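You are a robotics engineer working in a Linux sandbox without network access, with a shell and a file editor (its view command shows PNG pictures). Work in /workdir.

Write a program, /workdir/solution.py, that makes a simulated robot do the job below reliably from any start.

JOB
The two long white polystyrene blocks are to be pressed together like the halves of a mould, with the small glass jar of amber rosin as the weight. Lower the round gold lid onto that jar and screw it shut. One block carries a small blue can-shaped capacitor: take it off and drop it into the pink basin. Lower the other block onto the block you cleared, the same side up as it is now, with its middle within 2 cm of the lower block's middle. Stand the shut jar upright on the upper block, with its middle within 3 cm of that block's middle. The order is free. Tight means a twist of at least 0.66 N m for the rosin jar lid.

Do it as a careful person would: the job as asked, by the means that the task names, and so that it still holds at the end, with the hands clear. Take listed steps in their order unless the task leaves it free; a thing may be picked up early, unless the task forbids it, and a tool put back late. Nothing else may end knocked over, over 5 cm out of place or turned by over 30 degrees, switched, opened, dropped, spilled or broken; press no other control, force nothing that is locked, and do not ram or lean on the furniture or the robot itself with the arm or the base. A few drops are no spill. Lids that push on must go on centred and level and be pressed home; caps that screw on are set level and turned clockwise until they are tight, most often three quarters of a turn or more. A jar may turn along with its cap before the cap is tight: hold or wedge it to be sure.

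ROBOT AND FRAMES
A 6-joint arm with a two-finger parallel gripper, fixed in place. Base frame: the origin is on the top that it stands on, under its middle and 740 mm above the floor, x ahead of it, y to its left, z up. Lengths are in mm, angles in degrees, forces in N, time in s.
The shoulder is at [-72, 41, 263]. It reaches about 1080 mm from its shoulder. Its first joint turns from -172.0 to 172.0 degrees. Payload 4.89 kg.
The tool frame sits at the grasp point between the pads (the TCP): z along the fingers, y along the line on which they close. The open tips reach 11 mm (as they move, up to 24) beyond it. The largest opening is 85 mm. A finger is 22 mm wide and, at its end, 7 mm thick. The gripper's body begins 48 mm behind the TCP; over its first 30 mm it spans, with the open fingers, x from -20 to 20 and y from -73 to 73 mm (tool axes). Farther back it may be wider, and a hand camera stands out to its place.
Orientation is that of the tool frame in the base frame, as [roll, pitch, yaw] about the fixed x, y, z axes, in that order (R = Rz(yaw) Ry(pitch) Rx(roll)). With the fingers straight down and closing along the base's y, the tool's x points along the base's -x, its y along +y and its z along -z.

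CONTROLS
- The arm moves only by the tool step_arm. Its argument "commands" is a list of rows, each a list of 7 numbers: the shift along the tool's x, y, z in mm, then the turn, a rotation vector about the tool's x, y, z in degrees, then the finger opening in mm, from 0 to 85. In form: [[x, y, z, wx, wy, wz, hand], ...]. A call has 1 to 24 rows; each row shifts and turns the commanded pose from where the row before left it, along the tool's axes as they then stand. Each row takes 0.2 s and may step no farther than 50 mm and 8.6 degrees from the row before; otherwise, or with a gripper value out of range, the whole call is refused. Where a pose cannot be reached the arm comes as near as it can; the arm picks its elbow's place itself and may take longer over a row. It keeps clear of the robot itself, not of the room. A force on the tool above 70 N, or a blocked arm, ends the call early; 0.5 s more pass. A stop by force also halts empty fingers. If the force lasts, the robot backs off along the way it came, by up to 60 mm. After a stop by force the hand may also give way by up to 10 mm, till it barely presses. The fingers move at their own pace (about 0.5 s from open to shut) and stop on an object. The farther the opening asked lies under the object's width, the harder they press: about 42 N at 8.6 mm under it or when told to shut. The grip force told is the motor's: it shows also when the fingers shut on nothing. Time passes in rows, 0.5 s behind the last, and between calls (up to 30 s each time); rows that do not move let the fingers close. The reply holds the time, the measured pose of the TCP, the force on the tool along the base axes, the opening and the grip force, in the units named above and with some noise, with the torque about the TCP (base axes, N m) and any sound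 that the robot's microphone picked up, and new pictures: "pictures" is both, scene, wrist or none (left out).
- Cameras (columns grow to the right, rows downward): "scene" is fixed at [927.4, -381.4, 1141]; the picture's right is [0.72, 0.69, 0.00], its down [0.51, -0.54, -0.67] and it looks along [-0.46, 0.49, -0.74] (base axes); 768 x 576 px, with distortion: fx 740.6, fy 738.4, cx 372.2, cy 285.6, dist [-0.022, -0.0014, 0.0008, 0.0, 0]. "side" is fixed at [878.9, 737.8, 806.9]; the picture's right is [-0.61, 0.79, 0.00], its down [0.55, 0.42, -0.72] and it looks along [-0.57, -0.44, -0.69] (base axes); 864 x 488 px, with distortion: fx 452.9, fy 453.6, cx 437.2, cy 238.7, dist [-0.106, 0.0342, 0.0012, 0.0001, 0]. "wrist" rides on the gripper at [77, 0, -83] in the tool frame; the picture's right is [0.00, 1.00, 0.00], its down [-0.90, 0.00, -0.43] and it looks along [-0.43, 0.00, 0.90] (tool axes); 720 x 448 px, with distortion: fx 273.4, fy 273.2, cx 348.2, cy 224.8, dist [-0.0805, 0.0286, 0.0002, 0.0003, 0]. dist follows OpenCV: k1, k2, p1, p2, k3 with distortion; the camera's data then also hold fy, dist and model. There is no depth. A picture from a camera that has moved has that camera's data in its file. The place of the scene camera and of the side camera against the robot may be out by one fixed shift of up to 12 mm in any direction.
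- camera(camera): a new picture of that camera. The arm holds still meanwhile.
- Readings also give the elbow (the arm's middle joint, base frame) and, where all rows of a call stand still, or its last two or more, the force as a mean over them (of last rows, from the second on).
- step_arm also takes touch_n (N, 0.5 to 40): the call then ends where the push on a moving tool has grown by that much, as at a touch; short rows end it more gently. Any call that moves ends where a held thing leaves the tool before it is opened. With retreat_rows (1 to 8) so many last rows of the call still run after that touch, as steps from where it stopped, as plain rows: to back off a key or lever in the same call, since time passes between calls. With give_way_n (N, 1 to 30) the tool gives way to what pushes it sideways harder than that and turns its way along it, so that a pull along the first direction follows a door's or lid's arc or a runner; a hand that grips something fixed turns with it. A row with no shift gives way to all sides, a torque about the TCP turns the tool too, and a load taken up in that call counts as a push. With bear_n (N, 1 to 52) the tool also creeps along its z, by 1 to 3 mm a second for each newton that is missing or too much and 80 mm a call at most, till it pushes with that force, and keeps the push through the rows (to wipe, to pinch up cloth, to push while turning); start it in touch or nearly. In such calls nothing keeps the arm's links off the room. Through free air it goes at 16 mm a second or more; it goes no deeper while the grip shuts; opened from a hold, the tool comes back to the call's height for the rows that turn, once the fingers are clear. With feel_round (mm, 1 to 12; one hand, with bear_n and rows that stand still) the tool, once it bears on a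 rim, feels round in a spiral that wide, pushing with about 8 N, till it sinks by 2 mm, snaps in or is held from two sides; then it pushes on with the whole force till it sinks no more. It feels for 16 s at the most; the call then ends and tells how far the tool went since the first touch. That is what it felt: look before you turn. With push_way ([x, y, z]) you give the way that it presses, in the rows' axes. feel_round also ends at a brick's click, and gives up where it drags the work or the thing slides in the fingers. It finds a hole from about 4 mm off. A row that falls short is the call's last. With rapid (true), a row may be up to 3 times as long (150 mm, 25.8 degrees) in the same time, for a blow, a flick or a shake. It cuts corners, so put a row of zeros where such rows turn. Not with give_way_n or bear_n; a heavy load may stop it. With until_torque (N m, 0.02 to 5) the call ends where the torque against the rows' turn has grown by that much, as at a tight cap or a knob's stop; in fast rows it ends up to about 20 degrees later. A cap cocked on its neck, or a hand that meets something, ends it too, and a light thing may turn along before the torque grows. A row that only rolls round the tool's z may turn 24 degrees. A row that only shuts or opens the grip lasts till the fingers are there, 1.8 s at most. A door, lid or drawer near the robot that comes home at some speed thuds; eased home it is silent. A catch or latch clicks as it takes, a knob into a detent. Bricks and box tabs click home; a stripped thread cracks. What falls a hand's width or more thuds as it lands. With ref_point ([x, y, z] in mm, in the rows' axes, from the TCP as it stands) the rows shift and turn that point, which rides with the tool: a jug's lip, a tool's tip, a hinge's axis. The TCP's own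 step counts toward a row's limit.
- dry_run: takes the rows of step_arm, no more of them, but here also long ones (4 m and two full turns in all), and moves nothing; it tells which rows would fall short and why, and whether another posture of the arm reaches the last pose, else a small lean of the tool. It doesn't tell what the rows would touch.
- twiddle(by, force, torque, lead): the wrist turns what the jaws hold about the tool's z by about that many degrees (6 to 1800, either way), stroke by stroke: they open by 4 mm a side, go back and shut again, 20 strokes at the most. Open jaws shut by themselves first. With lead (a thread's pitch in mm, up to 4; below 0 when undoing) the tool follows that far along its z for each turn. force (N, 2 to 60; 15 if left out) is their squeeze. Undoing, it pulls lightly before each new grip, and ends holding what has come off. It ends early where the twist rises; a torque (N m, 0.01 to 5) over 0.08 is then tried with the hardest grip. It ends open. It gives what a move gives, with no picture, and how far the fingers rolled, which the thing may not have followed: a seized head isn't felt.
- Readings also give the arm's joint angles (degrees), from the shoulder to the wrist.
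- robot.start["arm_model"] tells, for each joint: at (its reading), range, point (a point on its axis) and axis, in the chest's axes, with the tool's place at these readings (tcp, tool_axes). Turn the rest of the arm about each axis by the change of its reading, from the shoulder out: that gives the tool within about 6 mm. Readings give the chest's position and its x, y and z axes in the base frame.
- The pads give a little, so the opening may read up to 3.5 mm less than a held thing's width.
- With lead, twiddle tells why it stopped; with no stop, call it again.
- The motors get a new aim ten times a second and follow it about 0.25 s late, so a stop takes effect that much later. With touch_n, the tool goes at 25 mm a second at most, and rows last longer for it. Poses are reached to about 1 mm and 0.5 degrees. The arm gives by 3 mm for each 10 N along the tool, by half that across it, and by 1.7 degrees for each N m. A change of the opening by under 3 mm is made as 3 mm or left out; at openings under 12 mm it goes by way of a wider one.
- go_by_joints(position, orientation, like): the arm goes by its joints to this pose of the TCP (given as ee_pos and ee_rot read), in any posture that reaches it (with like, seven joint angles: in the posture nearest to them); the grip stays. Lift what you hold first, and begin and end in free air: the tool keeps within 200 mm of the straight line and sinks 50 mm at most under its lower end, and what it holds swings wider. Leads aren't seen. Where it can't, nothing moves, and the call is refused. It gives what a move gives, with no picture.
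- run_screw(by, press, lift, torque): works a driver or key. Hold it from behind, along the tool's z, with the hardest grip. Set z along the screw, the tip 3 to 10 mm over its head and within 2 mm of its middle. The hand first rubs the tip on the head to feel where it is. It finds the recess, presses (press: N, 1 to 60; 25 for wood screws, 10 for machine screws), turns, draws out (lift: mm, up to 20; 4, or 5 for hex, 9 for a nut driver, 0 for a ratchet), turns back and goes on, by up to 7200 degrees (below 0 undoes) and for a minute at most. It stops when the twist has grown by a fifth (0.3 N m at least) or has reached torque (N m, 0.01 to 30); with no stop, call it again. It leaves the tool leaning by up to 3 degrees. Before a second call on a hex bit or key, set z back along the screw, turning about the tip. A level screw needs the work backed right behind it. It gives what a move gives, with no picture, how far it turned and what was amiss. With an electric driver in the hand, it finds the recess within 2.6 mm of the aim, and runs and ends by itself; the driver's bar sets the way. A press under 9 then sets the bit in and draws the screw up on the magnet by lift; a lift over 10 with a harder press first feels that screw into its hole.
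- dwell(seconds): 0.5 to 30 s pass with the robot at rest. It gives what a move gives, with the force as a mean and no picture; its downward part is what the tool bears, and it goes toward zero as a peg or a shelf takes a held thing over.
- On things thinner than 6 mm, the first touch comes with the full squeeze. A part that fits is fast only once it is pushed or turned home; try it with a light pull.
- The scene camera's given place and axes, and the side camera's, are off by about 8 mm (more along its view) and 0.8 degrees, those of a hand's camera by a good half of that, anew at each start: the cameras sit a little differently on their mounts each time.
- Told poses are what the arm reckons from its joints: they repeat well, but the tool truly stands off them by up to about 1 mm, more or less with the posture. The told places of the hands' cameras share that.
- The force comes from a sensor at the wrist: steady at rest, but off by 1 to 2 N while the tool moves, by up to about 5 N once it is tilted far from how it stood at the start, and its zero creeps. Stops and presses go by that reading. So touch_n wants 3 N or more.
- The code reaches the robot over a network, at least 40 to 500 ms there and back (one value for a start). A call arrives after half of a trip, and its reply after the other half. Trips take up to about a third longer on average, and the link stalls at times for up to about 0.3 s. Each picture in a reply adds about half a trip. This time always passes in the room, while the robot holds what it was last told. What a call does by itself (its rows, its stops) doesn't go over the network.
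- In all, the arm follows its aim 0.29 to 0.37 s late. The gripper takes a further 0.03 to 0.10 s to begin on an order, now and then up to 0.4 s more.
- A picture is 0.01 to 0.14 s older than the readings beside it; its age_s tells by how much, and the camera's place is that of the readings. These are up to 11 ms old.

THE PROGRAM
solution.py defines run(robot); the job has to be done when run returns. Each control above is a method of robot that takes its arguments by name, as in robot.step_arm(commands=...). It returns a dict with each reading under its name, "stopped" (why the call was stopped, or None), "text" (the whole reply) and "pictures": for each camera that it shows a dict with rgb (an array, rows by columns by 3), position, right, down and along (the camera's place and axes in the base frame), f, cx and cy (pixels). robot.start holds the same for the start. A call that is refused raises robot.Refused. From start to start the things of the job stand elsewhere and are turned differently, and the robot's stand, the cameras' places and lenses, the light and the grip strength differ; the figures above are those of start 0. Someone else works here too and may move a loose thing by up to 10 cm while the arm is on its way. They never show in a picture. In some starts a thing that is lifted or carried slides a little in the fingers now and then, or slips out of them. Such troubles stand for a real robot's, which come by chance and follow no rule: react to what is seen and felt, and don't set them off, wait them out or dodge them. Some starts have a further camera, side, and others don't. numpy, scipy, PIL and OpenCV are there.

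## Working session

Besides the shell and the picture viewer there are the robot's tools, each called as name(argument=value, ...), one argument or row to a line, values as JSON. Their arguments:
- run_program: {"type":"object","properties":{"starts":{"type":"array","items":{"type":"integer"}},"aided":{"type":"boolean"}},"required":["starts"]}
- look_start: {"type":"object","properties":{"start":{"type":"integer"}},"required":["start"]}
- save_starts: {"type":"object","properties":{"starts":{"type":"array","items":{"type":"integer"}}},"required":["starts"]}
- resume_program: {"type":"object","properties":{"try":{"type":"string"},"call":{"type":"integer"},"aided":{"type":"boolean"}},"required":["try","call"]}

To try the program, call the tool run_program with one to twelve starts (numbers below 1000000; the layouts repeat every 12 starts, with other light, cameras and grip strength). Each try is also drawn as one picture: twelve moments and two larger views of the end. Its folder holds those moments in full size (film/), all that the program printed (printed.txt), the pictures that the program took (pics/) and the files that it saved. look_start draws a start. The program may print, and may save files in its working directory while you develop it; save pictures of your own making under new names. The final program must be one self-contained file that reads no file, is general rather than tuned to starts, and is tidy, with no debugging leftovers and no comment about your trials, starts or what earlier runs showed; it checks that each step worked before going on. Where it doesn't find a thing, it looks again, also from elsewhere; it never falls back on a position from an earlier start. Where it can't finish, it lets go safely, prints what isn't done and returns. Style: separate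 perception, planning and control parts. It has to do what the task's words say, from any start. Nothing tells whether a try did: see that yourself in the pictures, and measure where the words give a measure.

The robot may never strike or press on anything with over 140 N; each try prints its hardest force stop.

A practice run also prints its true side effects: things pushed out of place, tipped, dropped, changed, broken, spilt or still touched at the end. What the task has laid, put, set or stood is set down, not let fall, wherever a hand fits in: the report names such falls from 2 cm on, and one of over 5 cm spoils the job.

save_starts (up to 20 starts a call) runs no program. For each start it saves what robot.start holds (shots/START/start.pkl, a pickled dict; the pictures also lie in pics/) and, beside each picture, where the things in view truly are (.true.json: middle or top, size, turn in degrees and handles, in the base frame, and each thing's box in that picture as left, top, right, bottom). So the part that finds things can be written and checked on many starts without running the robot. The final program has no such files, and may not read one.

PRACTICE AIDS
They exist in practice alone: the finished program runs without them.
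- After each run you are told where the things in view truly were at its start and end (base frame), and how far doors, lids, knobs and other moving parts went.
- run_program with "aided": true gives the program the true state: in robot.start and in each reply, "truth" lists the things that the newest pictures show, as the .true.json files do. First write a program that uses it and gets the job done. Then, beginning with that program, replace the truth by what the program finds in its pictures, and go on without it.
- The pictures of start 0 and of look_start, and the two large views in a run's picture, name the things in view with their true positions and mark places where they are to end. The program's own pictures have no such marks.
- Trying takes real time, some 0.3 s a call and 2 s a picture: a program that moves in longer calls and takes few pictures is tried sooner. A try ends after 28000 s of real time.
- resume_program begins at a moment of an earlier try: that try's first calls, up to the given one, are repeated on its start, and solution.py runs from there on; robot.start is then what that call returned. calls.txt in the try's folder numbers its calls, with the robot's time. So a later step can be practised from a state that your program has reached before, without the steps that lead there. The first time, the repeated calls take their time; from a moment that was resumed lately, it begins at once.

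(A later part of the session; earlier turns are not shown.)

```bash
cd /workdir; python3 -c "
import json,pickle
for i in range(20):
    s=pickle.load(open(f'shots/{i}/start.pkl','rb'))
    print(i,s['ee_pos'],s['ee_rot'],s['joint angles'],list(s['pictures']), s['pictures']['scene']['position'], s['chest position'], [(p['rgb'].shape[:2],p['f']) for p in s['pictures'].values()])
    seen={}
    for c in s['pictures']:
        for t in json.load(open(f'shots/{i}/pics/000_{c}.true.json'))['things']:
            seen[(t['name'],tuple(t.get('centre',t.get('top',()))))]=t
    for t in seen.values(): print('    ',{k:v for k,v in t.items() if k not in('box','tilt')})
"
```

```text
0 [88.3, 543.2, 400.1] [180.0, 0.1, -180.0] [72.8, 5.1, 0.0, 91.4, 96.5, 90.1, 72.8] ['scene', 'wrist', 'side'] [ 927.4 -381.4 1141. ] [-0.1, -0.2, 262.9] [((576, 768), 740.6), ((448, 720), 273.4), ((488, 864), 452.9)]
     {'name': 'rosin jar', 'centre': [448.0, 497.0, 21.0], 'size': [64.0, 64.0, 41.0], 'yaw': -136.0, 'foot_top_z': [0.0, 41.0]}
     {'name': 'dead capacitor', 'centre': [403.0, 403.0, 108.0], 'size': [25.0, 25.0, 36.0], 'yaw': -135.0, 'foot_top_z': [90.0, 126.0]}
     {'name': 'scrap basin', 'centre': [428.0, 11.0, 52.0], 'size': [290.0, 283.0, 103.0], 'yaw': -135.0, 'foot_top_z': [0.0, 103.0]}
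     {'name': 'polystyrene packing block', 'centre': [242.0, 264.0, 45.0], 'size': [60.0, 260.0, 90.0], 'yaw': -135.0, 'foot_top_z': [0.0, 90.0]}
     {'name': 'polystyrene packing block', 'centre': [403.0, 403.0, 45.0], 'size': [60.0, 260.0, 90.0], 'yaw': -135.0, 'foot_top_z': [0.0, 90.0]}
1 [234.2, 395.5, 336.0] [-180.0, 0.0, -180.0] [48.2, -9.1, 0.0, 114.6, 105.5, 90.0, 48.1] ['scene', 'wrist', 'side'] [-794.3  776.9  940.2] [-0.1, -0.1, 263.1] [((576, 768), 771.2), ((448, 720), 273.4), ((488, 864), 604.9)]
     {'name': 'rosin jar', 'centre': [197.0, 737.0, 21.0], 'size': [64.0, 64.0, 41.0], 'yaw': 1.0, 'foot_top_z': [0.0, 41.0]}
     {'name': 'dead capacitor', 'centre': [0.0, 670.0, 108.0], 'size': [25.0, 25.0, 36.0], 'yaw': -90.0, 'foot_top_z': [90.0, 126.0]}
     {'name': 'scrap basin', 'centre': [295.0, 410.0, 52.0], 'size': [290.0, 283.0, 103.0], 'yaw': -90.0, 'foot_top_z': [0.0, 103.0]}
     {'name': 'polystyrene packing block', 'centre': [0.0, 410.0, 45.0], 'size': [60.0, 260.0, 90.0], 'yaw': -90.0, 'foot_top_z': [0.0, 90.0]}
     {'name': 'polystyrene packing block', 'centre': [0.0, 670.0, 45.0], 'size': [60.0, 260.0, 90.0], 'yaw': -90.0, 'foot_top_z': [0.0, 90.0]}
     {'name': 'black wire offcut', 'centre': [355.0, 489.0, 63.0], 'corners': [[457.0, 524.0, 50.0], [457.0, 524.0, 50.0], [241.0, 440.0, 16.0], [241.0, 440.0, 16.0]], 'top_z': 106.0}
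     {'name': 'old heat sink', 'centre': [259.0, 425.0, 13.0], 'size': [40.0, 30.0, 17.0], 'yaw': -105.0, 'foot_top_z': [4.0, 21.0]}
     {'name': 'scrap circuit board', 'centre': [317.0, 432.0, 9.0], 'size': [60.0, 42.0, 10.0], 'yaw': -65.0, 'foot_top_z': [4.0, 14.0]}
     {'name': 'sponge', 'centre': [165.0, 240.0, 16.0], 'corners': [[214.0, 262.0, 3.0], [126.0, 277.0, 3.0], [116.0, 218.0, 17.0], [204.0, 203.0, 29.0]], 'top_z': 32.0}
     {'name': 'hub cable', 'centre': [316.0, 536.0, 7.0], 'corners': [[468.0, 538.0, 28.0], [165.0, 598.0, 7.0], [172.0, 569.0, 5.0], [416.0, 495.0, 4.0]], 'top_z': 28.0}
     {'name': 'screen cable', 'centre': [362.0, 566.0, 7.0], 'corners': [[475.0, 590.0, 30.0], [284.0, 631.0, 10.0], [287.0, 565.0, 3.0], [475.0, 590.0, 30.0]], 'top_z': 31.0}
     {'name': 'gooseneck lamp', 'centre': [490.0, 330.0, 99.0], 'size': [305.0, 156.0, 198.0], 'yaw': -90.0, 'foot_top_z': [0.0, 198.0]}
     {'name': 'touch screen cable', 'centre': [379.0, 562.0, 11.0], 'corners': [[472.0, 559.0, 34.0], [304.0, 629.0, 12.0], [307.0, 600.0, 10.0], [429.0, 533.0, 8.0]], 'top_z': 35.0}
     {'name': 'lamp switch', 'centre': [445.0, 255.0, 33.0], 'moves': 'slides', 'axis': [0.0, -1.0, 0.0], 'now': 12.0, 'shut_open': [0.0, 12.0]}
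     {'name': 'sound jack plug', 'centre': [496.0, 510.0, 40.0], 'size': [8.0, 8.0, 40.0], 'yaw': -102.0, 'foot_top_z': [36.0, 44.0]}
     {'name': 'memory stick', 'centre': [165.0, 668.0, 35.0], 'size': [18.0, 8.0, 54.0], 'yaw': -90.0, 'foot_top_z': [8.0, 62.0]}
2 [343.8, -314.1, 406.3] [-180.0, 0.0, 180.0] [-66.4, -12.1, 0.0, 106.6, 94.4, 90.0, -66.3] ['scene', 'wrist', 'side'] [ 551.9 -842.7  850.9] [-0.2, -0.1, 263.1] [((576, 768), 689.5), ((448, 720), 273.4), ((488, 864), 551.0)]
     {'name': 'rosin jar', 'centre': [960.0, 105.0, 21.0], 'size': [64.0, 64.0, 41.0], 'yaw': -90.0, 'foot_top_z': [0.0, 41.0]}
     {'name': 'dead capacitor', 'centre': [770.0, 0.0, 108.0], 'size': [25.0, 25.0, 36.0], 'yaw': 180.0, 'foot_top_z': [90.0, 126.0]}
     {'name': 'scrap basin', 'centre': [510.0, -295.0, 52.0], 'size': [290.0, 283.0, 103.0], 'yaw': 180.0, 'foot_top_z': [0.0, 103.0]}
     {'name': 'polystyrene packing block', 'centre': [419.0, 35.0, 45.0], 'size': [60.0, 260.0, 90.0], 'yaw': -180.0, 'foot_top_z': [0.0, 90.0]}
     {'name': 'polystyrene packing block', 'centre': [770.0, 0.0, 45.0], 'size': [60.0, 260.0, 90.0], 'yaw': -180.0, 'foot_top_z': [0.0, 90.0]}
     {'name': 'lamp switch', 'centre': [355.0, -445.0, 33.0], 'moves': 'slides', 'axis': [-1.0, 0.0, 0.0], 'now': 12.0, 'shut_open': [0.0, 12.0]}
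     {'name': 'gooseneck lamp', 'centre': [430.0, -490.0, 99.0], 'size': [305.0, 156.0, 198.0], 'yaw': 180.0, 'foot_top_z': [0.0, 198.0]}
     {'name': 'relay board', 'centre': [240.0, -270.0, 10.0], 'size': [90.0, 60.0, 21.0], 'yaw': -180.0, 'foot_top_z': [0.0, 21.0]}
     {'name': 'sponge', 'centre': [340.0, -165.0, 16.0], 'corners': [[362.0, -214.0, 3.0], [377.0, -126.0, 3.0], [318.0, -116.0, 17.0], [303.0, -204.0, 29.0]], 'top_z': 32.0}
     {'name': 'black wire offcut', 'centre': [589.0, -355.0, 63.0], 'corners': [[624.0, -457.0, 50.0], [624.0, -457.0, 50.0], [540.0, -241.0, 16.0], [540.0, -241.0, 16.0]], 'top_z': 106.0}
     {'name': 'old heat sink', 'centre': [525.0, -259.0, 13.0], 'size': [40.0, 30.0, 17.0], 'yaw': 165.0, 'foot_top_z': [4.0, 21.0]}
     {'name': 'scrap circuit board', 'centre': [532.0, -317.0, 9.0], 'size': [60.0, 42.0, 10.0], 'yaw': -155.0, 'foot_top_z': [4.0, 14.0]}
     {'name': 'spliced wire with shrink sleeve', 'centre': [225.0, -172.0, 3.0], 'size': [140.0, 6.0, 6.0], 'yaw': -166.0, 'foot_top_z': [0.0, 6.0]}
3 [209.5, 529.7, 415.9] [-180.0, 0.0, -180.0] [60.2, 5.8, 0.0, 88.3, 94.1, 90.0, 60.1] ['scene', 'wrist', 'side'] [ 639.  -535.2 1162.5] [0.1, 0.1, 263.0] [((576, 768), 681.1), ((448, 720), 273.4), ((488, 864), 522.4)]
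     {'name': 'rosin jar', 'centre': [421.0, 481.0, 21.0], 'size': [64.0, 64.0, 41.0], 'yaw': -50.0, 'foot_top_z': [0.0, 41.0]}
     {'name': 'dead capacitor', 'centre': [368.0, 368.0, 108.0], 'size': [25.0, 25.0, 36.0], 'yaw': -135.0, 'foot_top_z': [90.0, 126.0]}
     {'name': 'scrap basin', 'centre': [392.0, -24.0, 52.0], 'size': [290.0, 283.0, 103.0], 'yaw': -135.0, 'foot_top_z': [0.0, 103.0]}
     {'name': 'polystyrene packing block', 'centre': [263.0, 287.0, 45.0], 'size': [60.0, 260.0, 90.0], 'yaw': -135.0, 'foot_top_z': [0.0, 90.0]}
     {'name': 'polystyrene packing block', 'centre': [368.0, 368.0, 45.0], 'size': [60.0, 260.0, 90.0], 'yaw': -135.0, 'foot_top_z': [0.0, 90.0]}
4 [346.8, 532.6, 415.3] [-179.9, 0.0, 179.9] [48.9, 13.4, 0.0, 79.4, 92.7, 90.0, 49.0] ['scene', 'wrist', 'side'] [ 866.7 -267.5  829.2] [0.1, 0.0, 263.0] [((576, 768), 629.9), ((448, 720), 273.4), ((488, 864), 604.9)]
     {'name': 'rosin jar', 'centre': [469.0, 533.0, 21.0], 'size': [64.0, 64.0, 41.0], 'yaw': -53.0, 'foot_top_z': [0.0, 41.0]}
     {'name': 'dead capacitor', 'centre': [368.0, 368.0, 108.0], 'size': [25.0, 25.0, 36.0], 'yaw': -135.0, 'foot_top_z': [90.0, 126.0]}
     {'name': 'scrap basin', 'centre': [392.0, -24.0, 52.0], 'size': [290.0, 283.0, 103.0], 'yaw': -135.0, 'foot_top_z': [0.0, 103.0]}
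     {'name': 'polystyrene packing block', 'centre': [276.0, 286.0, 45.0], 'size': [60.0, 260.0, 90.0], 'yaw': -135.0, 'foot_top_z': [0.0, 90.0]}
     {'name': 'polystyrene packing block', 'centre': [368.0, 368.0, 45.0], 'size': [60.0, 260.0, 90.0], 'yaw': -135.0, 'foot_top_z': [0.0, 90.0]}
5 [412.7, -141.6, 347.7] [180.0, 0.0, -180.0] [-42.5, -17.5, 0.0, 119.1, 101.5, 90.0, -42.5] ['scene', 'wrist', 'side'] [ 456.2 -827.5  754.1] [0.1, -0.1, 263.0] [((576, 768), 625.8), ((448, 720), 273.4), ((488, 864), 421.2)]
     {'name': 'rosin jar', 'centre': [786.0, 93.0, 21.0], 'size': [64.0, 64.0, 41.0], 'yaw': 1.0, 'foot_top_z': [0.0, 41.0]}
     {'name': 'dead capacitor', 'centre': [670.0, 0.0, 108.0], 'size': [25.0, 25.0, 36.0], 'yaw': 180.0, 'foot_top_z': [90.0, 126.0]}
     {'name': 'scrap basin', 'centre': [410.0, -295.0, 52.0], 'size': [290.0, 283.0, 103.0], 'yaw': 180.0, 'foot_top_z': [0.0, 103.0]}
     {'name': 'polystyrene packing block', 'centre': [460.0, 4.0, 45.0], 'size': [60.0, 260.0, 90.0], 'yaw': -180.0, 'foot_top_z': [0.0, 90.0]}
     {'name': 'polystyrene packing block', 'centre': [670.0, 0.0, 45.0], 'size': [60.0, 260.0, 90.0], 'yaw': -180.0, 'foot_top_z': [0.0, 90.0]}
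     {'name': 'old heat sink', 'centre': [425.0, -259.0, 13.0], 'size': [40.0, 30.0, 17.0], 'yaw': 165.0, 'foot_top_z': [4.0, 21.0]}
     {'name': 'black wire offcut', 'centre': [489.0, -355.0, 63.0], 'corners': [[524.0, -457.0, 50.0], [524.0, -457.0, 50.0], [440.0, -241.0, 16.0], [440.0, -241.0, 16.0]], 'top_z': 106.0}
     {'name': 'sponge', 'centre': [240.0, -165.0, 16.0], 'corners': [[262.0, -214.0, 3.0], [277.0, -126.0, 3.0], [218.0, -116.0, 17.0], [203.0, -204.0, 29.0]], 'top_z': 32.0}
     {'name': 'scrap circuit board', 'centre': [432.0, -317.0, 9.0], 'size': [60.0, 42.0, 10.0], 'yaw': -155.0, 'foot_top_z': [4.0, 14.0]}
     {'name': 'memory stick', 'centre': [668.0, -165.0, 35.0], 'size': [18.0, 8.0, 54.0], 'yaw': 180.0, 'foot_top_z': [8.0, 62.0]}
     {'name': 'hub cable', 'centre': [536.0, -316.0, 7.0], 'corners': [[538.0, -468.0, 28.0], [598.0, -165.0, 7.0], [569.0, -171.0, 5.0], [495.0, -416.0, 4.0]], 'top_z': 28.0}
     {'name': 'usb hub', 'centre': [640.0, -165.0, 9.0], 'size': [84.0, 40.0, 18.0], 'yaw': 180.0, 'foot_top_z': [0.0, 18.0]}
     {'name': 'screen cable', 'centre': [566.0, -362.0, 7.0], 'corners': [[591.0, -475.0, 30.0], [631.0, -284.0, 10.0], [565.0, -287.0, 3.0], [591.0, -475.0, 30.0]], 'top_z': 31.0}
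     {'name': 'touch screen cable', 'centre': [562.0, -379.0, 11.0], 'corners': [[559.0, -472.0, 34.0], [629.0, -304.0, 12.0], [600.0, -307.0, 10.0], [533.0, -429.0, 8.0]], 'top_z': 35.0}
6 [507.9, 338.5, 420.7] [180.0, 0.0, -179.9] [23.3, 7.3, 0.0, 85.9, 93.2, 90.0, 23.2] ['scene', 'wrist', 'side'] [ 888.6 -255.9  840.2] [0.0, 0.0, 262.9] [((576, 768), 636.9), ((448, 720), 273.4), ((488, 864), 604.9)]
     {'name': 'rosin jar', 'centre': [459.0, 583.0, 21.0], 'size': [64.0, 64.0, 41.0], 'yaw': -142.0, 'foot_top_z': [0.0, 41.0]}
     {'name': 'dead capacitor', 'centre': [403.0, 403.0, 108.0], 'size': [25.0, 25.0, 36.0], 'yaw': -135.0, 'foot_top_z': [90.0, 126.0]}
     {'name': 'scrap basin', 'centre': [428.0, 11.0, 52.0], 'size': [290.0, 283.0, 103.0], 'yaw': -135.0, 'foot_top_z': [0.0, 103.0]}
     {'name': 'polystyrene packing block', 'centre': [271.0, 255.0, 45.0], 'size': [60.0, 260.0, 90.0], 'yaw': -135.0, 'foot_top_z': [0.0, 90.0]}
     {'name': 'polystyrene packing block', 'centre': [403.0, 403.0, 45.0], 'size': [60.0, 260.0, 90.0], 'yaw': -135.0, 'foot_top_z': [0.0, 90.0]}
     {'name': 'memory stick', 'centre': [518.0, 285.0, 35.0], 'size': [18.0, 8.0, 54.0], 'yaw': -135.0, 'foot_top_z': [8.0, 62.0]}
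     {'name': 'usb hub', 'centre': [498.0, 265.0, 9.0], 'size': [84.0, 40.0, 18.0], 'yaw': -135.0, 'foot_top_z': [0.0, 18.0]}
7 [340.5, -464.7, 381.3] [-180.0, 0.0, -180.0] [-73.2, 5.3, 0.0, 93.9, 99.2, 90.0, -73.2] ['scene', 'wrist', 'side'] [-205.3 -822.4  916. ] [0.1, -0.0, 262.9] [((576, 768), 623.6), ((448, 720), 273.4), ((488, 864), 604.9)]
     {'name': 'rosin jar', 'centre': [590.0, -715.0, 21.0], 'size': [64.0, 64.0, 41.0], 'yaw': 136.0, 'foot_top_z': [0.0, 41.0]}
     {'name': 'dead capacitor', 'centre': [544.0, -544.0, 108.0], 'size': [25.0, 25.0, 36.0], 'yaw': 135.0, 'foot_top_z': [90.0, 126.0]}
     {'name': 'scrap basin', 'centre': [152.0, -569.0, 52.0], 'size': [290.0, 283.0, 103.0], 'yaw': 135.0, 'foot_top_z': [0.0, 103.0]}
     {'name': 'polystyrene packing block', 'centre': [301.0, -234.0, 45.0], 'size': [60.0, 260.0, 90.0], 'yaw': 135.0, 'foot_top_z': [0.0, 90.0]}
     {'name': 'polystyrene packing block', 'centre': [544.0, -544.0, 45.0], 'size': [60.0, 260.0, 90.0], 'yaw': 135.0, 'foot_top_z': [0.0, 90.0]}
     {'name': 'memory stick', 'centre': [426.0, -660.0, 35.0], 'size': [18.0, 8.0, 54.0], 'yaw': 135.0, 'foot_top_z': [8.0, 62.0]}
     {'name': 'old heat sink', 'centre': [188.0, -554.0, 13.0], 'size': [40.0, 30.0, 17.0], 'yaw': 120.0, 'foot_top_z': [4.0, 21.0]}
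     {'name': 'black wire offcut', 'centre': [165.0, -668.0, 63.0], 'corners': [[118.0, -765.0, 50.0], [118.0, -765.0, 50.0], [212.0, -553.0, 16.0], [212.0, -553.0, 16.0]], 'top_z': 106.0}
     {'name': 'usb hub', 'centre': [407.0, -640.0, 9.0], 'size': [84.0, 40.0, 18.0], 'yaw': 135.0, 'foot_top_z': [0.0, 18.0]}
     {'name': 'sponge', 'centre': [124.0, -357.0, 16.0], 'corners': [[104.0, -407.0, 3.0], [178.0, -356.0, 3.0], [143.0, -307.0, 17.0], [70.0, -358.0, 29.0]], 'top_z': 32.0}
     {'name': 'hub cable', 'centre': [226.0, -674.0, 7.0], 'corners': [[120.0, -782.0, 28.0], [377.0, -610.0, 7.0], [352.0, -595.0, 5.0], [127.0, -714.0, 4.0]], 'top_z': 28.0}
     {'name': 'scrap circuit board', 'centre': [152.0, -600.0, 9.0], 'size': [60.0, 42.0, 10.0], 'yaw': 160.0, 'foot_top_z': [4.0, 14.0]}
8 [305.8, 368.9, 403.3] [180.0, 0.1, -179.9] [38.7, -9.2, 0.0, 104.6, 95.5, 90.0, 38.7] ['scene', 'wrist', 'side'] [ 856.7 -292.7  755.5] [0.0, 0.1, 263.1] [((576, 768), 608.0), ((448, 720), 273.4), ((488, 864), 518.8)]
     {'name': 'rosin jar', 'centre': [563.0, 404.0, 21.0], 'size': [64.0, 64.0, 41.0], 'yaw': -124.0, 'foot_top_z': [0.0, 41.0]}
     {'name': 'dead capacitor', 'centre': [368.0, 368.0, 108.0], 'size': [25.0, 25.0, 36.0], 'yaw': -135.0, 'foot_top_z': [90.0, 126.0]}
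     {'name': 'scrap basin', 'centre': [392.0, -24.0, 52.0], 'size': [290.0, 283.0, 103.0], 'yaw': -135.0, 'foot_top_z': [0.0, 103.0]}
     {'name': 'polystyrene packing block', 'centre': [269.0, 301.0, 45.0], 'size': [60.0, 260.0, 90.0], 'yaw': -135.0, 'foot_top_z': [0.0, 90.0]}
     {'name': 'polystyrene packing block', 'centre': [368.0, 368.0, 45.0], 'size': [60.0, 260.0, 90.0], 'yaw': -135.0, 'foot_top_z': [0.0, 90.0]}
     {'name': 'memory stick', 'centre': [483.0, 250.0, 35.0], 'size': [18.0, 8.0, 54.0], 'yaw': -135.0, 'foot_top_z': [8.0, 62.0]}
     {'name': 'usb hub', 'centre': [463.0, 230.0, 9.0], 'size': [84.0, 40.0, 18.0], 'yaw': -135.0, 'foot_top_z': [0.0, 18.0]}
9 [432.0, 314.5, 376.9] [179.9, -0.1, 179.9] [24.2, -2.4, 0.0, 102.4, 100.0, 89.9, 24.3] ['scene', 'wrist', 'side'] [ 314.6 -852.4  670.1] [0.0, 0.0, 263.1] [((576, 768), 622.9), ((448, 720), 273.4), ((488, 864), 446.0)]
     {'name': 'rosin jar', 'centre': [813.0, 58.0, 21.0], 'size': [64.0, 64.0, 41.0], 'yaw': 81.0, 'foot_top_z': [0.0, 41.0]}
     {'name': 'dead capacitor', 'centre': [570.0, 0.0, 108.0], 'size': [25.0, 25.0, 36.0], 'yaw': 180.0, 'foot_top_z': [90.0, 126.0]}
     {'name': 'scrap basin', 'centre': [310.0, -295.0, 52.0], 'size': [290.0, 283.0, 103.0], 'yaw': 180.0, 'foot_top_z': [0.0, 103.0]}
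     {'name': 'polystyrene packing block', 'centre': [424.0, 7.0, 45.0], 'size': [60.0, 260.0, 90.0], 'yaw': 180.0, 'foot_top_z': [0.0, 90.0]}
     {'name': 'polystyrene packing block', 'centre': [570.0, 0.0, 45.0], 'size': [60.0, 260.0, 90.0], 'yaw': 180.0, 'foot_top_z': [0.0, 90.0]}
< truncated lines 100-117 >
...0, -316.0, 7.0], 'corners': [[538.0, -468.0, 28.0], [598.0, -165.0, 7.0], [569.0, -172.0, 5.0], [495.0, -416.0, 4.0]], 'top_z': 28.0}
     {'name': 'scrap circuit board', 'centre': [432.0, -317.0, 9.0], 'size': [60.0, 42.0, 10.0], 'yaw': -155.0, 'foot_top_z': [4.0, 14.0]}
     {'name': 'screen cable', 'centre': [566.0, -362.0, 7.0], 'corners': [[590.0, -475.0, 30.0], [631.0, -284.0, 10.0], [565.0, -287.0, 3.0], [590.0, -475.0, 30.0]], 'top_z': 31.0}
     {'name': 'touch screen cable', 'centre': [562.0, -379.0, 11.0], 'corners': [[559.0, -472.0, 34.0], [629.0, -304.0, 12.0], [600.0, -307.0, 10.0], [533.0, -430.0, 8.0]], 'top_z': 35.0}
     {'name': 'usb hub', 'centre': [640.0, -165.0, 9.0], 'size': [84.0, 40.0, 18.0], 'yaw': 180.0, 'foot_top_z': [0.0, 18.0]}
12 [411.0, 380.6, 362.5] [180.0, 0.0, -180.0] [32.3, 2.3, 0.0, 100.0, 102.2, 90.0, 32.3] ['scene', 'wrist', 'side'] [922.2 -69.5 858.9] [0.1, -0.1, 262.9] [((576, 768), 591.2), ((448, 720), 273.4), ((488, 864), 530.5)]
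     {'name': 'rosin jar', 'centre': [448.0, 497.0, 21.0], 'size': [64.0, 64.0, 41.0], 'yaw': -136.0, 'foot_top_z': [0.0, 41.0]}
     {'name': 'dead capacitor', 'centre': [403.0, 403.0, 108.0], 'size': [25.0, 25.0, 36.0], 'yaw': -135.0, 'foot_top_z': [90.0, 126.0]}
     {'name': 'scrap basin', 'centre': [428.0, 11.0, 52.0], 'size': [290.0, 283.0, 103.0], 'yaw': -135.0, 'foot_top_z': [0.0, 103.0]}
     {'name': 'polystyrene packing block', 'centre': [242.0, 264.0, 45.0], 'size': [60.0, 260.0, 90.0], 'yaw': -135.0, 'foot_top_z': [0.0, 90.0]}
     {'name': 'polystyrene packing block', 'centre': [403.0, 403.0, 45.0], 'size': [60.0, 260.0, 90.0], 'yaw': -135.0, 'foot_top_z': [0.0, 90.0]}
     {'name': 'memory stick', 'centre': [518.0, 285.0, 35.0], 'size': [18.0, 8.0, 54.0], 'yaw': -135.0, 'foot_top_z': [8.0, 62.0]}
     {'name': 'usb hub', 'centre': [499.0, 265.0, 9.0], 'size': [84.0, 40.0, 18.0], 'yaw': -135.0, 'foot_top_z': [0.0, 18.0]}
     {'name': 'rosin jar lid', 'centre': [615.0, 544.0, 5.0], 'size': [57.0, 57.0, 9.0], 'yaw': -135.0, 'foot_top_z': [0.0, 9.0]}
13 [-9.0, 476.1, 373.2] [180.0, 0.0, 179.9] [82.1, -3.1, 0.0, 103.7, 100.6, 90.0, 82.2] ['scene', 'wrist', 'side'] [756.  478.9 835.8] [-0.1, 0.0, 263.2] [((576, 768), 619.4), ((448, 720), 273.4), ((488, 864), 604.9)]
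     {'name': 'rosin jar', 'centre': [197.0, 737.0, 21.0], 'size': [64.0, 64.0, 41.0], 'yaw': 1.0, 'foot_top_z': [0.0, 41.0]}
     {'name': 'dead capacitor', 'centre': [0.0, 670.0, 108.0], 'size': [25.0, 25.0, 36.0], 'yaw': -90.0, 'foot_top_z': [90.0, 126.0]}
     {'name': 'scrap basin', 'centre': [295.0, 410.0, 52.0], 'size': [290.0, 283.0, 103.0], 'yaw': -90.0, 'foot_top_z': [0.0, 103.0]}
     {'name': 'polystyrene packing block', 'centre': [0.0, 410.0, 45.0], 'size': [60.0, 260.0, 90.0], 'yaw': -90.0, 'foot_top_z': [0.0, 90.0]}
     {'name': 'polystyrene packing block', 'centre': [0.0, 670.0, 45.0], 'size': [60.0, 260.0, 90.0], 'yaw': -90.0, 'foot_top_z': [0.0, 90.0]}
     {'name': 'memory stick', 'centre': [165.0, 668.0, 35.0], 'size': [18.0, 8.0, 54.0], 'yaw': -90.0, 'foot_top_z': [8.0, 62.0]}
     {'name': 'usb hub', 'centre': [165.0, 640.0, 9.0], 'size': [84.0, 40.0, 18.0], 'yaw': -90.0, 'foot_top_z': [0.0, 18.0]}
14 [569.2, -98.5, 419.8] [180.0, 0.0, 180.0] [-25.9, 1.3, 0.0, 92.5, 93.9, 90.0, -26.0] ['scene', 'wrist', 'side'] [  91.6 -754.4  732.8] [0.0, 0.2, 263.1] [((576, 768), 659.9), ((448, 720), 273.4), ((488, 864), 569.1)]
     {'name': 'rosin jar', 'centre': [960.0, 105.0, 21.0], 'size': [64.0, 64.0, 41.0], 'yaw': -90.0, 'foot_top_z': [0.0, 41.0]}
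     {'name': 'dead capacitor', 'centre': [770.0, 0.0, 108.0], 'size': [25.0, 25.0, 36.0], 'yaw': 180.0, 'foot_top_z': [90.0, 126.0]}
     {'name': 'scrap basin', 'centre': [510.0, -295.0, 52.0], 'size': [290.0, 283.0, 103.0], 'yaw': 180.0, 'foot_top_z': [0.0, 103.0]}
     {'name': 'polystyrene packing block', 'centre': [419.0, 35.0, 45.0], 'size': [60.0, 260.0, 90.0], 'yaw': -180.0, 'foot_top_z': [0.0, 90.0]}
     {'name': 'polystyrene packing block', 'centre': [770.0, 0.0, 45.0], 'size': [60.0, 260.0, 90.0], 'yaw': -180.0, 'foot_top_z': [0.0, 90.0]}
     {'name': 'memory stick', 'centre': [768.0, -165.0, 35.0], 'size': [18.0, 8.0, 54.0], 'yaw': 180.0, 'foot_top_z': [8.0, 62.0]}
     {'name': 'black wire offcut', 'centre': [589.0, -355.0, 63.0], 'corners': [[624.0, -457.0, 50.0], [624.0, -457.0, 50.0], [540.0, -241.0, 16.0], [540.0, -241.0, 16.0]], 'top_z': 106.0}
     {'name': 'old heat sink', 'centre': [525.0, -259.0, 13.0], 'size': [40.0, 30.0, 17.0], 'yaw': 165.0, 'foot_top_z': [4.0, 21.0]}
     {'name': 'usb hub', 'centre': [740.0, -165.0, 9.0], 'size': [84.0, 40.0, 18.0], 'yaw': 180.0, 'foot_top_z': [0.0, 18.0]}
15 [262.9, 558.8, 337.8] [180.0, 0.0, 179.9] [57.0, 13.5, 0.0, 90.7, 104.2, 90.0, 57.1] ['scene', 'wrist', 'side'] [ 800.  -155.9  886.6] [0.0, -0.2, 262.9] [((576, 768), 583.0), ((448, 720), 273.4), ((488, 864), 401.3)]
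     {'name': 'rosin jar', 'centre': [421.0, 481.0, 21.0], 'size': [64.0, 64.0, 41.0], 'yaw': -50.0, 'foot_top_z': [0.0, 41.0]}
     {'name': 'dead capacitor', 'centre': [368.0, 368.0, 108.0], 'size': [25.0, 25.0, 36.0], 'yaw': -135.0, 'foot_top_z': [90.0, 126.0]}
     {'name': 'scrap basin', 'centre': [392.0, -24.0, 52.0], 'size': [290.0, 283.0, 103.0], 'yaw': -135.0, 'foot_top_z': [0.0, 103.0]}
     {'name': 'polystyrene packing block', 'centre': [263.0, 287.0, 45.0], 'size': [60.0, 260.0, 90.0], 'yaw': -135.0, 'foot_top_z': [0.0, 90.0]}
     {'name': 'polystyrene packing block', 'centre': [368.0, 368.0, 45.0], 'size': [60.0, 260.0, 90.0], 'yaw': -135.0, 'foot_top_z': [0.0, 90.0]}
16 [429.1, 63.4, 327.4] [-180.0, 0.0, 180.0] [-11.2, -17.8, 0.0, 122.3, 104.5, 90.0, -11.2] ['scene', 'wrist', 'side'] [ 638.  -547.4  684. ] [-0.1, -0.1, 263.0] [((576, 768), 682.0), ((448, 720), 273.4), ((488, 864), 534.8)]
     {'name': 'rosin jar', 'centre': [469.0, 533.0, 21.0], 'size': [64.0, 64.0, 41.0], 'yaw': -53.0, 'foot_top_z': [0.0, 41.0]}
     {'name': 'dead capacitor', 'centre': [368.0, 368.0, 108.0], 'size': [25.0, 25.0, 36.0], 'yaw': -135.0, 'foot_top_z': [90.0, 126.0]}
     {'name': 'scrap basin', 'centre': [392.0, -24.0, 52.0], 'size': [290.0, 283.0, 103.0], 'yaw': -135.0, 'foot_top_z': [0.0, 103.0]}
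     {'name': 'polystyrene packing block', 'centre': [276.0, 286.0, 45.0], 'size': [60.0, 260.0, 90.0], 'yaw': -135.0, 'foot_top_z': [0.0, 90.0]}
     {'name': 'polystyrene packing block', 'centre': [368.0, 368.0, 45.0], 'size': [60.0, 260.0, 90.0], 'yaw': -135.0, 'foot_top_z': [0.0, 90.0]}
     {'name': 'black wire offcut', 'centre': [491.0, -11.0, 63.0], 'corners': [[588.0, -59.0, 50.0], [588.0, -59.0, 50.0], [376.0, 35.0, 16.0], [376.0, 35.0, 16.0]], 'top_z': 106.0}
     {'name': 'old heat sink', 'centre': [378.0, 12.0, 13.0], 'size': [40.0, 30.0, 17.0], 'yaw': -150.0, 'foot_top_z': [4.0, 21.0]}
     {'name': 'hub cable', 'centre': [497.0, 50.0, 7.0], 'corners': [[605.0, -56.0, 28.0], [433.0, 200.0, 7.0], [418.0, 175.0, 5.0], [538.0, -50.0, 4.0]], 'top_z': 28.0}
     {'name': 'scrap circuit board', 'centre': [424.0, -24.0, 9.0], 'size': [60.0, 42.0, 10.0], 'yaw': -110.0, 'foot_top_z': [4.0, 14.0]}
     {'name': 'screen cable', 'centre': [550.0, 38.0, 7.0], 'corners': [[647.0, -24.0, 30.0], [541.0, 139.0, 10.0], [496.0, 90.0, 3.0], [647.0, -24.0, 30.0]], 'top_z': 31.0}
     {'name': 'touch screen cable', 'centre': [559.0, 23.0, 11.0], 'corners': [[623.0, -44.0, 34.0], [554.0, 124.0, 12.0], [535.0, 101.0, 10.0], [574.0, -33.0, 8.0]], 'top_z': 35.0}
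     {'name': 'memory stick', 'centre': [483.0, 250.0, 35.0], 'size': [18.0, 8.0, 54.0], 'yaw': -135.0, 'foot_top_z': [8.0, 62.0]}
     {'name': 'usb hub', 'centre': [463.0, 230.0, 9.0], 'size': [84.0, 40.0, 18.0], 'yaw': -135.0, 'foot_top_z': [0.0, 18.0]}
     {'name': 'sound jack plug', 'centre': [605.0, -95.0, 40.0], 'size': [8.0, 8.0, 40.0], 'yaw': -147.0, 'foot_top_z': [36.0, 44.0]}
     {'name': 'screen power plug', 'centre': [597.0, -104.0, 28.0], 'size': [10.0, 9.0, 25.0], 'yaw': -147.0, 'foot_top_z': [23.0, 33.0]}
     {'name': 'keyboard receiver plug', 'centre': [624.0, -86.0, 36.0], 'size': [14.0, 6.0, 27.0], 'yaw': -147.0, 'foot_top_z': [33.0, 39.0]}
17 [480.3, -265.3, 397.0] [180.0, 0.1, -180.0] [-48.0, -1.4, 0.0, 98.6, 97.3, 89.9, -48.0] ['scene', 'wrist', 'side'] [485.4 366.8 913.4] [0.0, -0.1, 262.8] [((576, 768), 608.4), ((448, 720), 273.4), ((488, 864), 396.3)]
     {'name': 'rosin jar', 'centre': [786.0, 93.0, 21.0], 'size': [64.0, 64.0, 41.0], 'yaw': 1.0, 'foot_top_z': [0.0, 41.0]}
     {'name': 'dead capacitor', 'centre': [670.0, 0.0, 108.0], 'size': [25.0, 25.0, 36.0], 'yaw': 180.0, 'foot_top_z': [90.0, 126.0]}
     {'name': 'scrap basin', 'centre': [410.0, -295.0, 52.0], 'size': [290.0, 283.0, 103.0], 'yaw': 180.0, 'foot_top_z': [0.0, 103.0]}
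     {'name': 'polystyrene packing block', 'centre': [460.0, 4.0, 45.0], 'size': [60.0, 260.0, 90.0], 'yaw': -180.0, 'foot_top_z': [0.0, 90.0]}
     {'name': 'polystyrene packing block', 'centre': [670.0, 0.0, 45.0], 'size': [60.0, 260.0, 90.0], 'yaw': -180.0, 'foot_top_z': [0.0, 90.0]}
     {'name': 'black wire offcut', 'centre': [489.0, -355.0, 63.0], 'corners': [[524.0, -457.0, 50.0], [524.0, -457.0, 50.0], [440.0, -241.0, 16.0], [440.0, -241.0, 16.0]], 'top_z': 106.0}
     {'name': 'old heat sink', 'centre': [425.0, -259.0, 13.0], 'size': [40.0, 30.0, 17.0], 'yaw': 165.0, 'foot_top_z': [4.0, 21.0]}
     {'name': 'hub cable', 'centre': [536.0, -316.0, 7.0], 'corners': [[538.0, -468.0, 28.0], [598.0, -165.0, 7.0], [569.0, -171.0, 5.0], [495.0, -416.0, 4.0]], 'top_z': 28.0}
     {'name': 'scrap circuit board', 'centre': [432.0, -317.0, 9.0], 'size': [60.0, 42.0, 10.0], 'yaw': -155.0, 'foot_top_z': [4.0, 14.0]}
     {'name': 'screen cable', 'centre': [566.0, -362.0, 7.0], 'corners': [[591.0, -475.0, 30.0], [631.0, -284.0, 10.0], [565.0, -287.0, 3.0], [591.0, -475.0, 30.0]], 'top_z': 31.0}
     {'name': 'touch screen cable', 'centre': [562.0, -379.0, 11.0], 'corners': [[559.0, -472.0, 34.0], [629.0, -304.0, 12.0], [600.0, -307.0, 10.0], [533.0, -429.0, 8.0]], 'top_z': 35.0}
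     {'name': 'memory stick', 'centre': [668.0, -165.0, 35.0], 'size': [18.0, 8.0, 54.0], 'yaw': 180.0, 'foot_top_z': [8.0, 62.0]}
     {'name': 'sound jack plug', 'centre': [510.0, -496.0, 40.0], 'size': [8.0, 8.0, 40.0], 'yaw': 168.0, 'foot_top_z': [36.0, 44.0]}
     {'name': 'usb hub', 'centre': [640.0, -165.0, 9.0], 'size': [84.0, 40.0, 18.0], 'yaw': 180.0, 'foot_top_z': [0.0, 18.0]}
     {'name': 'screen power plug', 'centre': [499.0, -496.0, 28.0], 'size': [10.0, 9.0, 25.0], 'yaw': 168.0, 'foot_top_z': [23.0, 33.0]}
     {'name': 'keyboard receiver plug', 'centre': [531.0, -502.0, 36.0], 'size': [14.0, 6.0, 27.0], 'yaw': 168.0, 'foot_top_z': [33.0, 39.0]}
18 [538.3, -28.6, 313.4] [-180.0, 0.0, -179.9] [-19.6, -1.2, 0.0, 111.0, 109.8, 90.0, -19.7] ['scene', 'wrist', 'side'] [1026.3  249.7  887.7] [-0.1, -0.1, 263.0] [((576, 768), 703.7), ((448, 720), 273.4), ((488, 864), 570.3)]
     {'name': 'rosin jar', 'centre': [459.0, 583.0, 21.0], 'size': [64.0, 64.0, 41.0], 'yaw': -142.0, 'foot_top_z': [0.0, 41.0]}
     {'name': 'dead capacitor', 'centre': [403.0, 403.0, 108.0], 'size': [25.0, 25.0, 36.0], 'yaw': -135.0, 'foot_top_z': [90.0, 126.0]}
     {'name': 'scrap basin', 'centre': [428.0, 11.0, 52.0], 'size': [290.0, 283.0, 103.0], 'yaw': -135.0, 'foot_top_z': [0.0, 103.0]}
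     {'name': 'polystyrene packing block', 'centre': [271.0, 255.0, 45.0], 'size': [60.0, 260.0, 90.0], 'yaw': -135.0, 'foot_top_z': [0.0, 90.0]}
     {'name': 'polystyrene packing block', 'centre': [403.0, 403.0, 45.0], 'size': [60.0, 260.0, 90.0], 'yaw': -135.0, 'foot_top_z': [0.0, 90.0]}
     {'name': 'black wire offcut', 'centre': [526.0, 24.0, 63.0], 'corners': [[623.0, -23.0, 50.0], [623.0, -23.0, 50.0], [411.0, 70.0, 16.0], [411.0, 70.0, 16.0]], 'top_z': 106.0}
     {'name': 'sound jack plug', 'centre': [641.0, -60.0, 40.0], 'size': [8.0, 8.0, 40.0], 'yaw': -147.0, 'foot_top_z': [36.0, 44.0]}
     {'name': 'screen power plug', 'centre': [633.0, -69.0, 28.0], 'size': [10.0, 9.0, 25.0], 'yaw': -147.0, 'foot_top_z': [23.0, 33.0]}
     {'name': 'keyboard receiver plug', 'centre': [659.0, -50.0, 36.0], 'size': [14.0, 6.0, 27.0], 'yaw': -147.0, 'foot_top_z': [33.0, 39.0]}
     {'name': 'hub usb plug', 'centre': [653.0, -41.0, 28.0], 'size': [16.0, 8.0, 50.0], 'yaw': -147.0, 'foot_top_z': [24.0, 32.0]}
     {'name': 'touch screen usb plug', 'centre': [672.0, -29.0, 34.0], 'size': [16.0, 8.0, 50.0], 'yaw': -147.0, 'foot_top_z': [30.0, 38.0]}
     {'name': 'gooseneck lamp', 'centre': [509.0, -184.0, 99.0], 'size': [305.0, 156.0, 198.0], 'yaw': -135.0, 'foot_top_z': [0.0, 198.0]}
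     {'name': 'scrap circuit board', 'centre': [459.0, 11.0, 9.0], 'size': [60.0, 42.0, 10.0], 'yaw': -110.0, 'foot_top_z': [4.0, 14.0]}
     {'name': 'touch screen cable', 'centre': [594.0, 59.0, 11.0], 'corners': [[659.0, -9.0, 34.0], [589.0, 160.0, 12.0], [570.0, 137.0, 10.0], [610.0, 3.0, 8.0]], 'top_z': 35.0}
     {'name': 'screen plug', 'centre': [698.0, -12.0, 30.0], 'size': [33.0, 14.0, 42.0], 'yaw': -147.0, 'foot_top_z': [23.0, 37.0]}
     {'name': 'screen cable', 'centre': [585.0, 74.0, 7.0], 'corners': [[683.0, 11.0, 30.0], [576.0, 175.0, 10.0], [532.0, 126.0, 3.0], [683.0, 11.0, 30.0]], 'top_z': 31.0}
19 [440.2, -470.5, 337.7] [-180.0, 0.0, -179.9] [-63.8, 14.9, 0.0, 89.0, 103.9, 90.0, -63.9] ['scene', 'wrist', 'side'] [-254.2 -782.4  894.8] [0.1, 0.0, 263.0] [((576, 768), 621.0), ((448, 720), 273.4), ((488, 864), 552.3)]
     {'name': 'rosin jar', 'centre': [590.0, -715.0, 21.0], 'size': [64.0, 64.0, 41.0], 'yaw': 136.0, 'foot_top_z': [0.0, 41.0]}
     {'name': 'dead capacitor', 'centre': [544.0, -544.0, 108.0], 'size': [25.0, 25.0, 36.0], 'yaw': 135.0, 'foot_top_z': [90.0, 126.0]}
     {'name': 'scrap basin', 'centre': [152.0, -569.0, 52.0], 'size': [290.0, 283.0, 103.0], 'yaw': 135.0, 'foot_top_z': [0.0, 103.0]}
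     {'name': 'polystyrene packing block', 'centre': [301.0, -234.0, 45.0], 'size': [60.0, 260.0, 90.0], 'yaw': 135.0, 'foot_top_z': [0.0, 90.0]}
     {'name': 'polystyrene packing block', 'centre': [544.0, -544.0, 45.0], 'size': [60.0, 260.0, 90.0], 'yaw': 135.0, 'foot_top_z': [0.0, 90.0]}
     {'name': 'memory stick', 'centre': [426.0, -660.0, 35.0], 'size': [18.0, 8.0, 54.0], 'yaw': 135.0, 'foot_top_z': [8.0, 62.0]}
     {'name': 'usb hub', 'centre': [407.0, -640.0, 9.0], 'size': [84.0, 40.0, 18.0], 'yaw': 135.0, 'foot_top_z': [0.0, 18.0]}
     {'name': 'old heat sink', 'centre': [188.0, -554.0, 13.0], 'size': [40.0, 30.0, 17.0], 'yaw': 120.0, 'foot_top_z': [4.0, 21.0]}
     {'name': 'black wire offcut', 'centre': [165.0, -668.0, 63.0], 'corners': [[118.0, -765.0, 50.0], [118.0, -765.0, 50.0], [212.0, -553.0, 16.0], [212.0, -553.0, 16.0]], 'top_z': 106.0}
     {'name': 'hub cable', 'centre': [226.0, -674.0, 7.0], 'corners': [[120.0, -782.0, 28.0], [377.0, -610.0, 7.0], [352.0, -595.0, 5.0], [127.0, -714.0, 4.0]], 'top_z': 28.0}
```

save_starts(
  starts=[20,21,22,23,24,25,26,27,28,29,30,31,32,33,34,35,36,37,38,39],
)

```text
shots/20: start.pkl, pics/000_scene.true.json, pics/000_wrist.true.json, pics/000_side.true.json
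shots/21: start.pkl, pics/000_scene.true.json, pics/000_wrist.true.json, pics/000_side.true.json
shots/22: start.pkl, pics/000_scene.true.json, pics/000_wrist.true.json, pics/000_side.true.json
shots/23: start.pkl, pics/000_scene.true.json, pics/000_wrist.true.json, pics/000_side.true.json
shots/24: start.pkl, pics/000_scene.true.json, pics/000_wrist.true.json, pics/000_side.true.json
shots/25: start.pkl, pics/000_scene.true.json, pics/000_wrist.true.json, pics/000_side.true.json
shots/26: start.pkl, pics/000_scene.true.json, pics/000_wrist.true.json, pics/000_side.true.json
shots/27: start.pkl, pics/000_scene.true.json, pics/000_wrist.true.json, pics/000_side.true.json
shots/28: start.pkl, pics/000_scene.true.json, pics/000_wrist.true.json, pics/000_side.true.json
shots/29: start.pkl, pics/000_scene.true.json, pics/000_wrist.true.json, pics/000_side.true.json
shots/30: start.pkl, pics/000_scene.true.json, pics/000_wrist.true.json, pics/000_side.true.json
shots/31: start.pkl, pics/000_scene.true.json, pics/000_wrist.true.json, pics/000_side.true.json
shots/32: start.pkl, pics/000_scene.true.json, pics/000_wrist.true.json, pics/000_side.true.json
shots/33: start.pkl, pics/000_scene.true.json, pics/000_wrist.true.json, pics/000_side.true.json
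shots/34: start.pkl, pics/000_scene.true.json, pics/000_wrist.true.json, pics/000_side.true.json
shots/35: start.pkl, pics/000_scene.true.json, pics/000_wrist.true.json, pics/000_side.true.json
shots/36: start.pkl, pics/000_scene.true.json, pics/000_wrist.true.json, pics/000_side.true.json
shots/37: start.pkl, pics/000_scene.true.json, pics/000_wrist.true.json, pics/000_side.true.json
shots/38: start.pkl, pics/000_scene.true.json, pics/000_wrist.true.json, pics/000_side.true.json
shots/39: start.pkl, pics/000_scene.true.json, pics/000_wrist.true.json, pics/000_side.true.json
```

```bash
cd /workdir; cat > tmp/truth.py <<'E'
import json,pickle,glob,os,numpy as np
def load(i):
    s=pickle.load(open(f'/workdir/shots/{i}/start.pkl','rb'))
    seen={}
    for c in s['pictures']:
        for t in json.load(open(f'/workdir/shots/{i}/pics/000_{c}.true.json'))['things']:
            seen[(t['name'],tuple(t.get('centre',t.get('top',()))))]=t
    return s,list(seen.values())
def starts(): return sorted(int(os.path.basename(d)) for d in glob.glob('/workdir/shots/*'))
def layout(k):
    out={}
    for i in starts():
        if i%12!=k%12: continue
        s,T=load(i)
        for t in T:
            n=t['name']
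            if n=='polystyrene packing block': out.setdefault('blocks',{})[tuple(t['centre'])]=t
            else: out[n]=t
    cap=np.array(out['dead capacitor']['centre'])
    bl=sorted(out['blocks'].values(),key=lambda t:np.linalg.norm(np.array(t['centre'])-cap))
    out['lower'],out['upper']=bl[0],bl[1]
    return out
E
python3 -c "
import sys; sys.path.insert(0,'tmp')
from truth import *
for k in range(12):
    L=layout(k); c=np.array(L['lower']['centre'][:2]); a=np.radians(L['lower']['yaw']+180); R=np.array([[np.cos(a),np.sin(a)],[-np.sin(a),np.cos(a)]])
    f=lambda n:(np.round(R@(np.array(L[n]['centre'][:2])-c)).tolist() if n in L else None)
    print(k,c,L['lower']['yaw'],'up',f('upper'),L['upper']['yaw'],'jar',f('rosin jar'),'lid',f('rosin jar lid'),'r',[round(np.hypot(*L[n]['centre'][:2])) for n in ('rosin jar','rosin jar lid') if n in L])
print([ (i,list(load(i)[0]['pictures'])) for i in starts() if len(load(i)[0]['pictures'])<3])
names=set()
for k in range(12): names|=set(layout(k))
print(names)
"
```

```text
0 [403. 403.] -135.0 up [-211.0, 16.0] -135.0 jar [98.0, 35.0] lid [250.0, -49.0] r [669, 822]
1 [  0. 670.] -90.0 up [-260.0, -0.0] -90.0 jar [67.0, -197.0] lid None r [763]
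2 [770.   0.] -180.0 up [-351.0, 35.0] -180.0 jar [190.0, 105.0] lid None r [966]
3 [368. 368.] -135.0 up [-132.0, 17.0] -135.0 jar [117.0, 42.0] lid None r [639]
4 [368. 368.] -135.0 up [-123.0, 7.0] -135.0 jar [187.0, 45.0] lid None r [709]
5 [670.   0.] -180.0 up [-210.0, 4.0] -180.0 jar [116.0, 93.0] lid None r [791]
6 [403. 403.] -135.0 up [-198.0, -11.0] -135.0 jar [167.0, 88.0] lid None r [742]
7 [ 544. -544.] 135.0 up [-391.0, 47.0] 135.0 jar [153.0, -88.0] lid None r [927]
8 [368. 368.] -135.0 up [-117.0, 23.0] -135.0 jar [164.0, -113.0] lid None r [694]
9 [570.   0.] -180.0 up [-146.0, 7.0] -180.0 jar [243.0, 58.0] lid None r [815]
10 [  0. 520.] -90.0 up [-85.0, -2.0] -90.0 jar [124.0, -113.0] lid [250.0, -50.0] r [654, 772]
11 [670.   0.] -180.0 up [-204.0, 27.0] -180.0 jar [121.0, -95.0] lid [250.0, -50.0] r [797, 921]
[]
{'touch screen usb plug', 'lamp switch', 'memory stick', 'rosin jar lid', 'scrap circuit board', 'sound jack plug', 'dead capacitor', 'upper', 'hub cable', 'hub usb plug', 'blocks', 'screen cable', 'old heat sink', 'lower', 'rosin jar', 'key strip wire', 'touch screen cable', 'touch screen', 'relay board', 'screen power plug', 'screen plug', 'scrap basin', 'sponge', 'gooseneck lamp', 'usb hub', 'black wire offcut', 'keyboard receiver plug', 'spliced wire with shrink sleeve'}
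```

```bash
cd /workdir; python3 -c "
import cv2,numpy as np
ims=[cv2.resize(cv2.imread(f'shots/{i}/pics/000_scene.png'),(384,288),interpolation=cv2.INTER_AREA) for i in range(12,32)]
cv2.imwrite('tmp/a.png',np.vstack([np.hstack(ims[k*4:k*4+4]) for k in range(5)]))
ims=[cv2.resize(cv2.imread(f'shots/{i}/pics/000_side.png'),(432,244),interpolation=cv2.INTER_AREA) for i in range(0,20)]
cv2.imwrite('tmp/b.png',np.vstack([np.hstack(ims[k*4:k*4+4]) for k in range(5)]))
"
```

```text
(no output)
```

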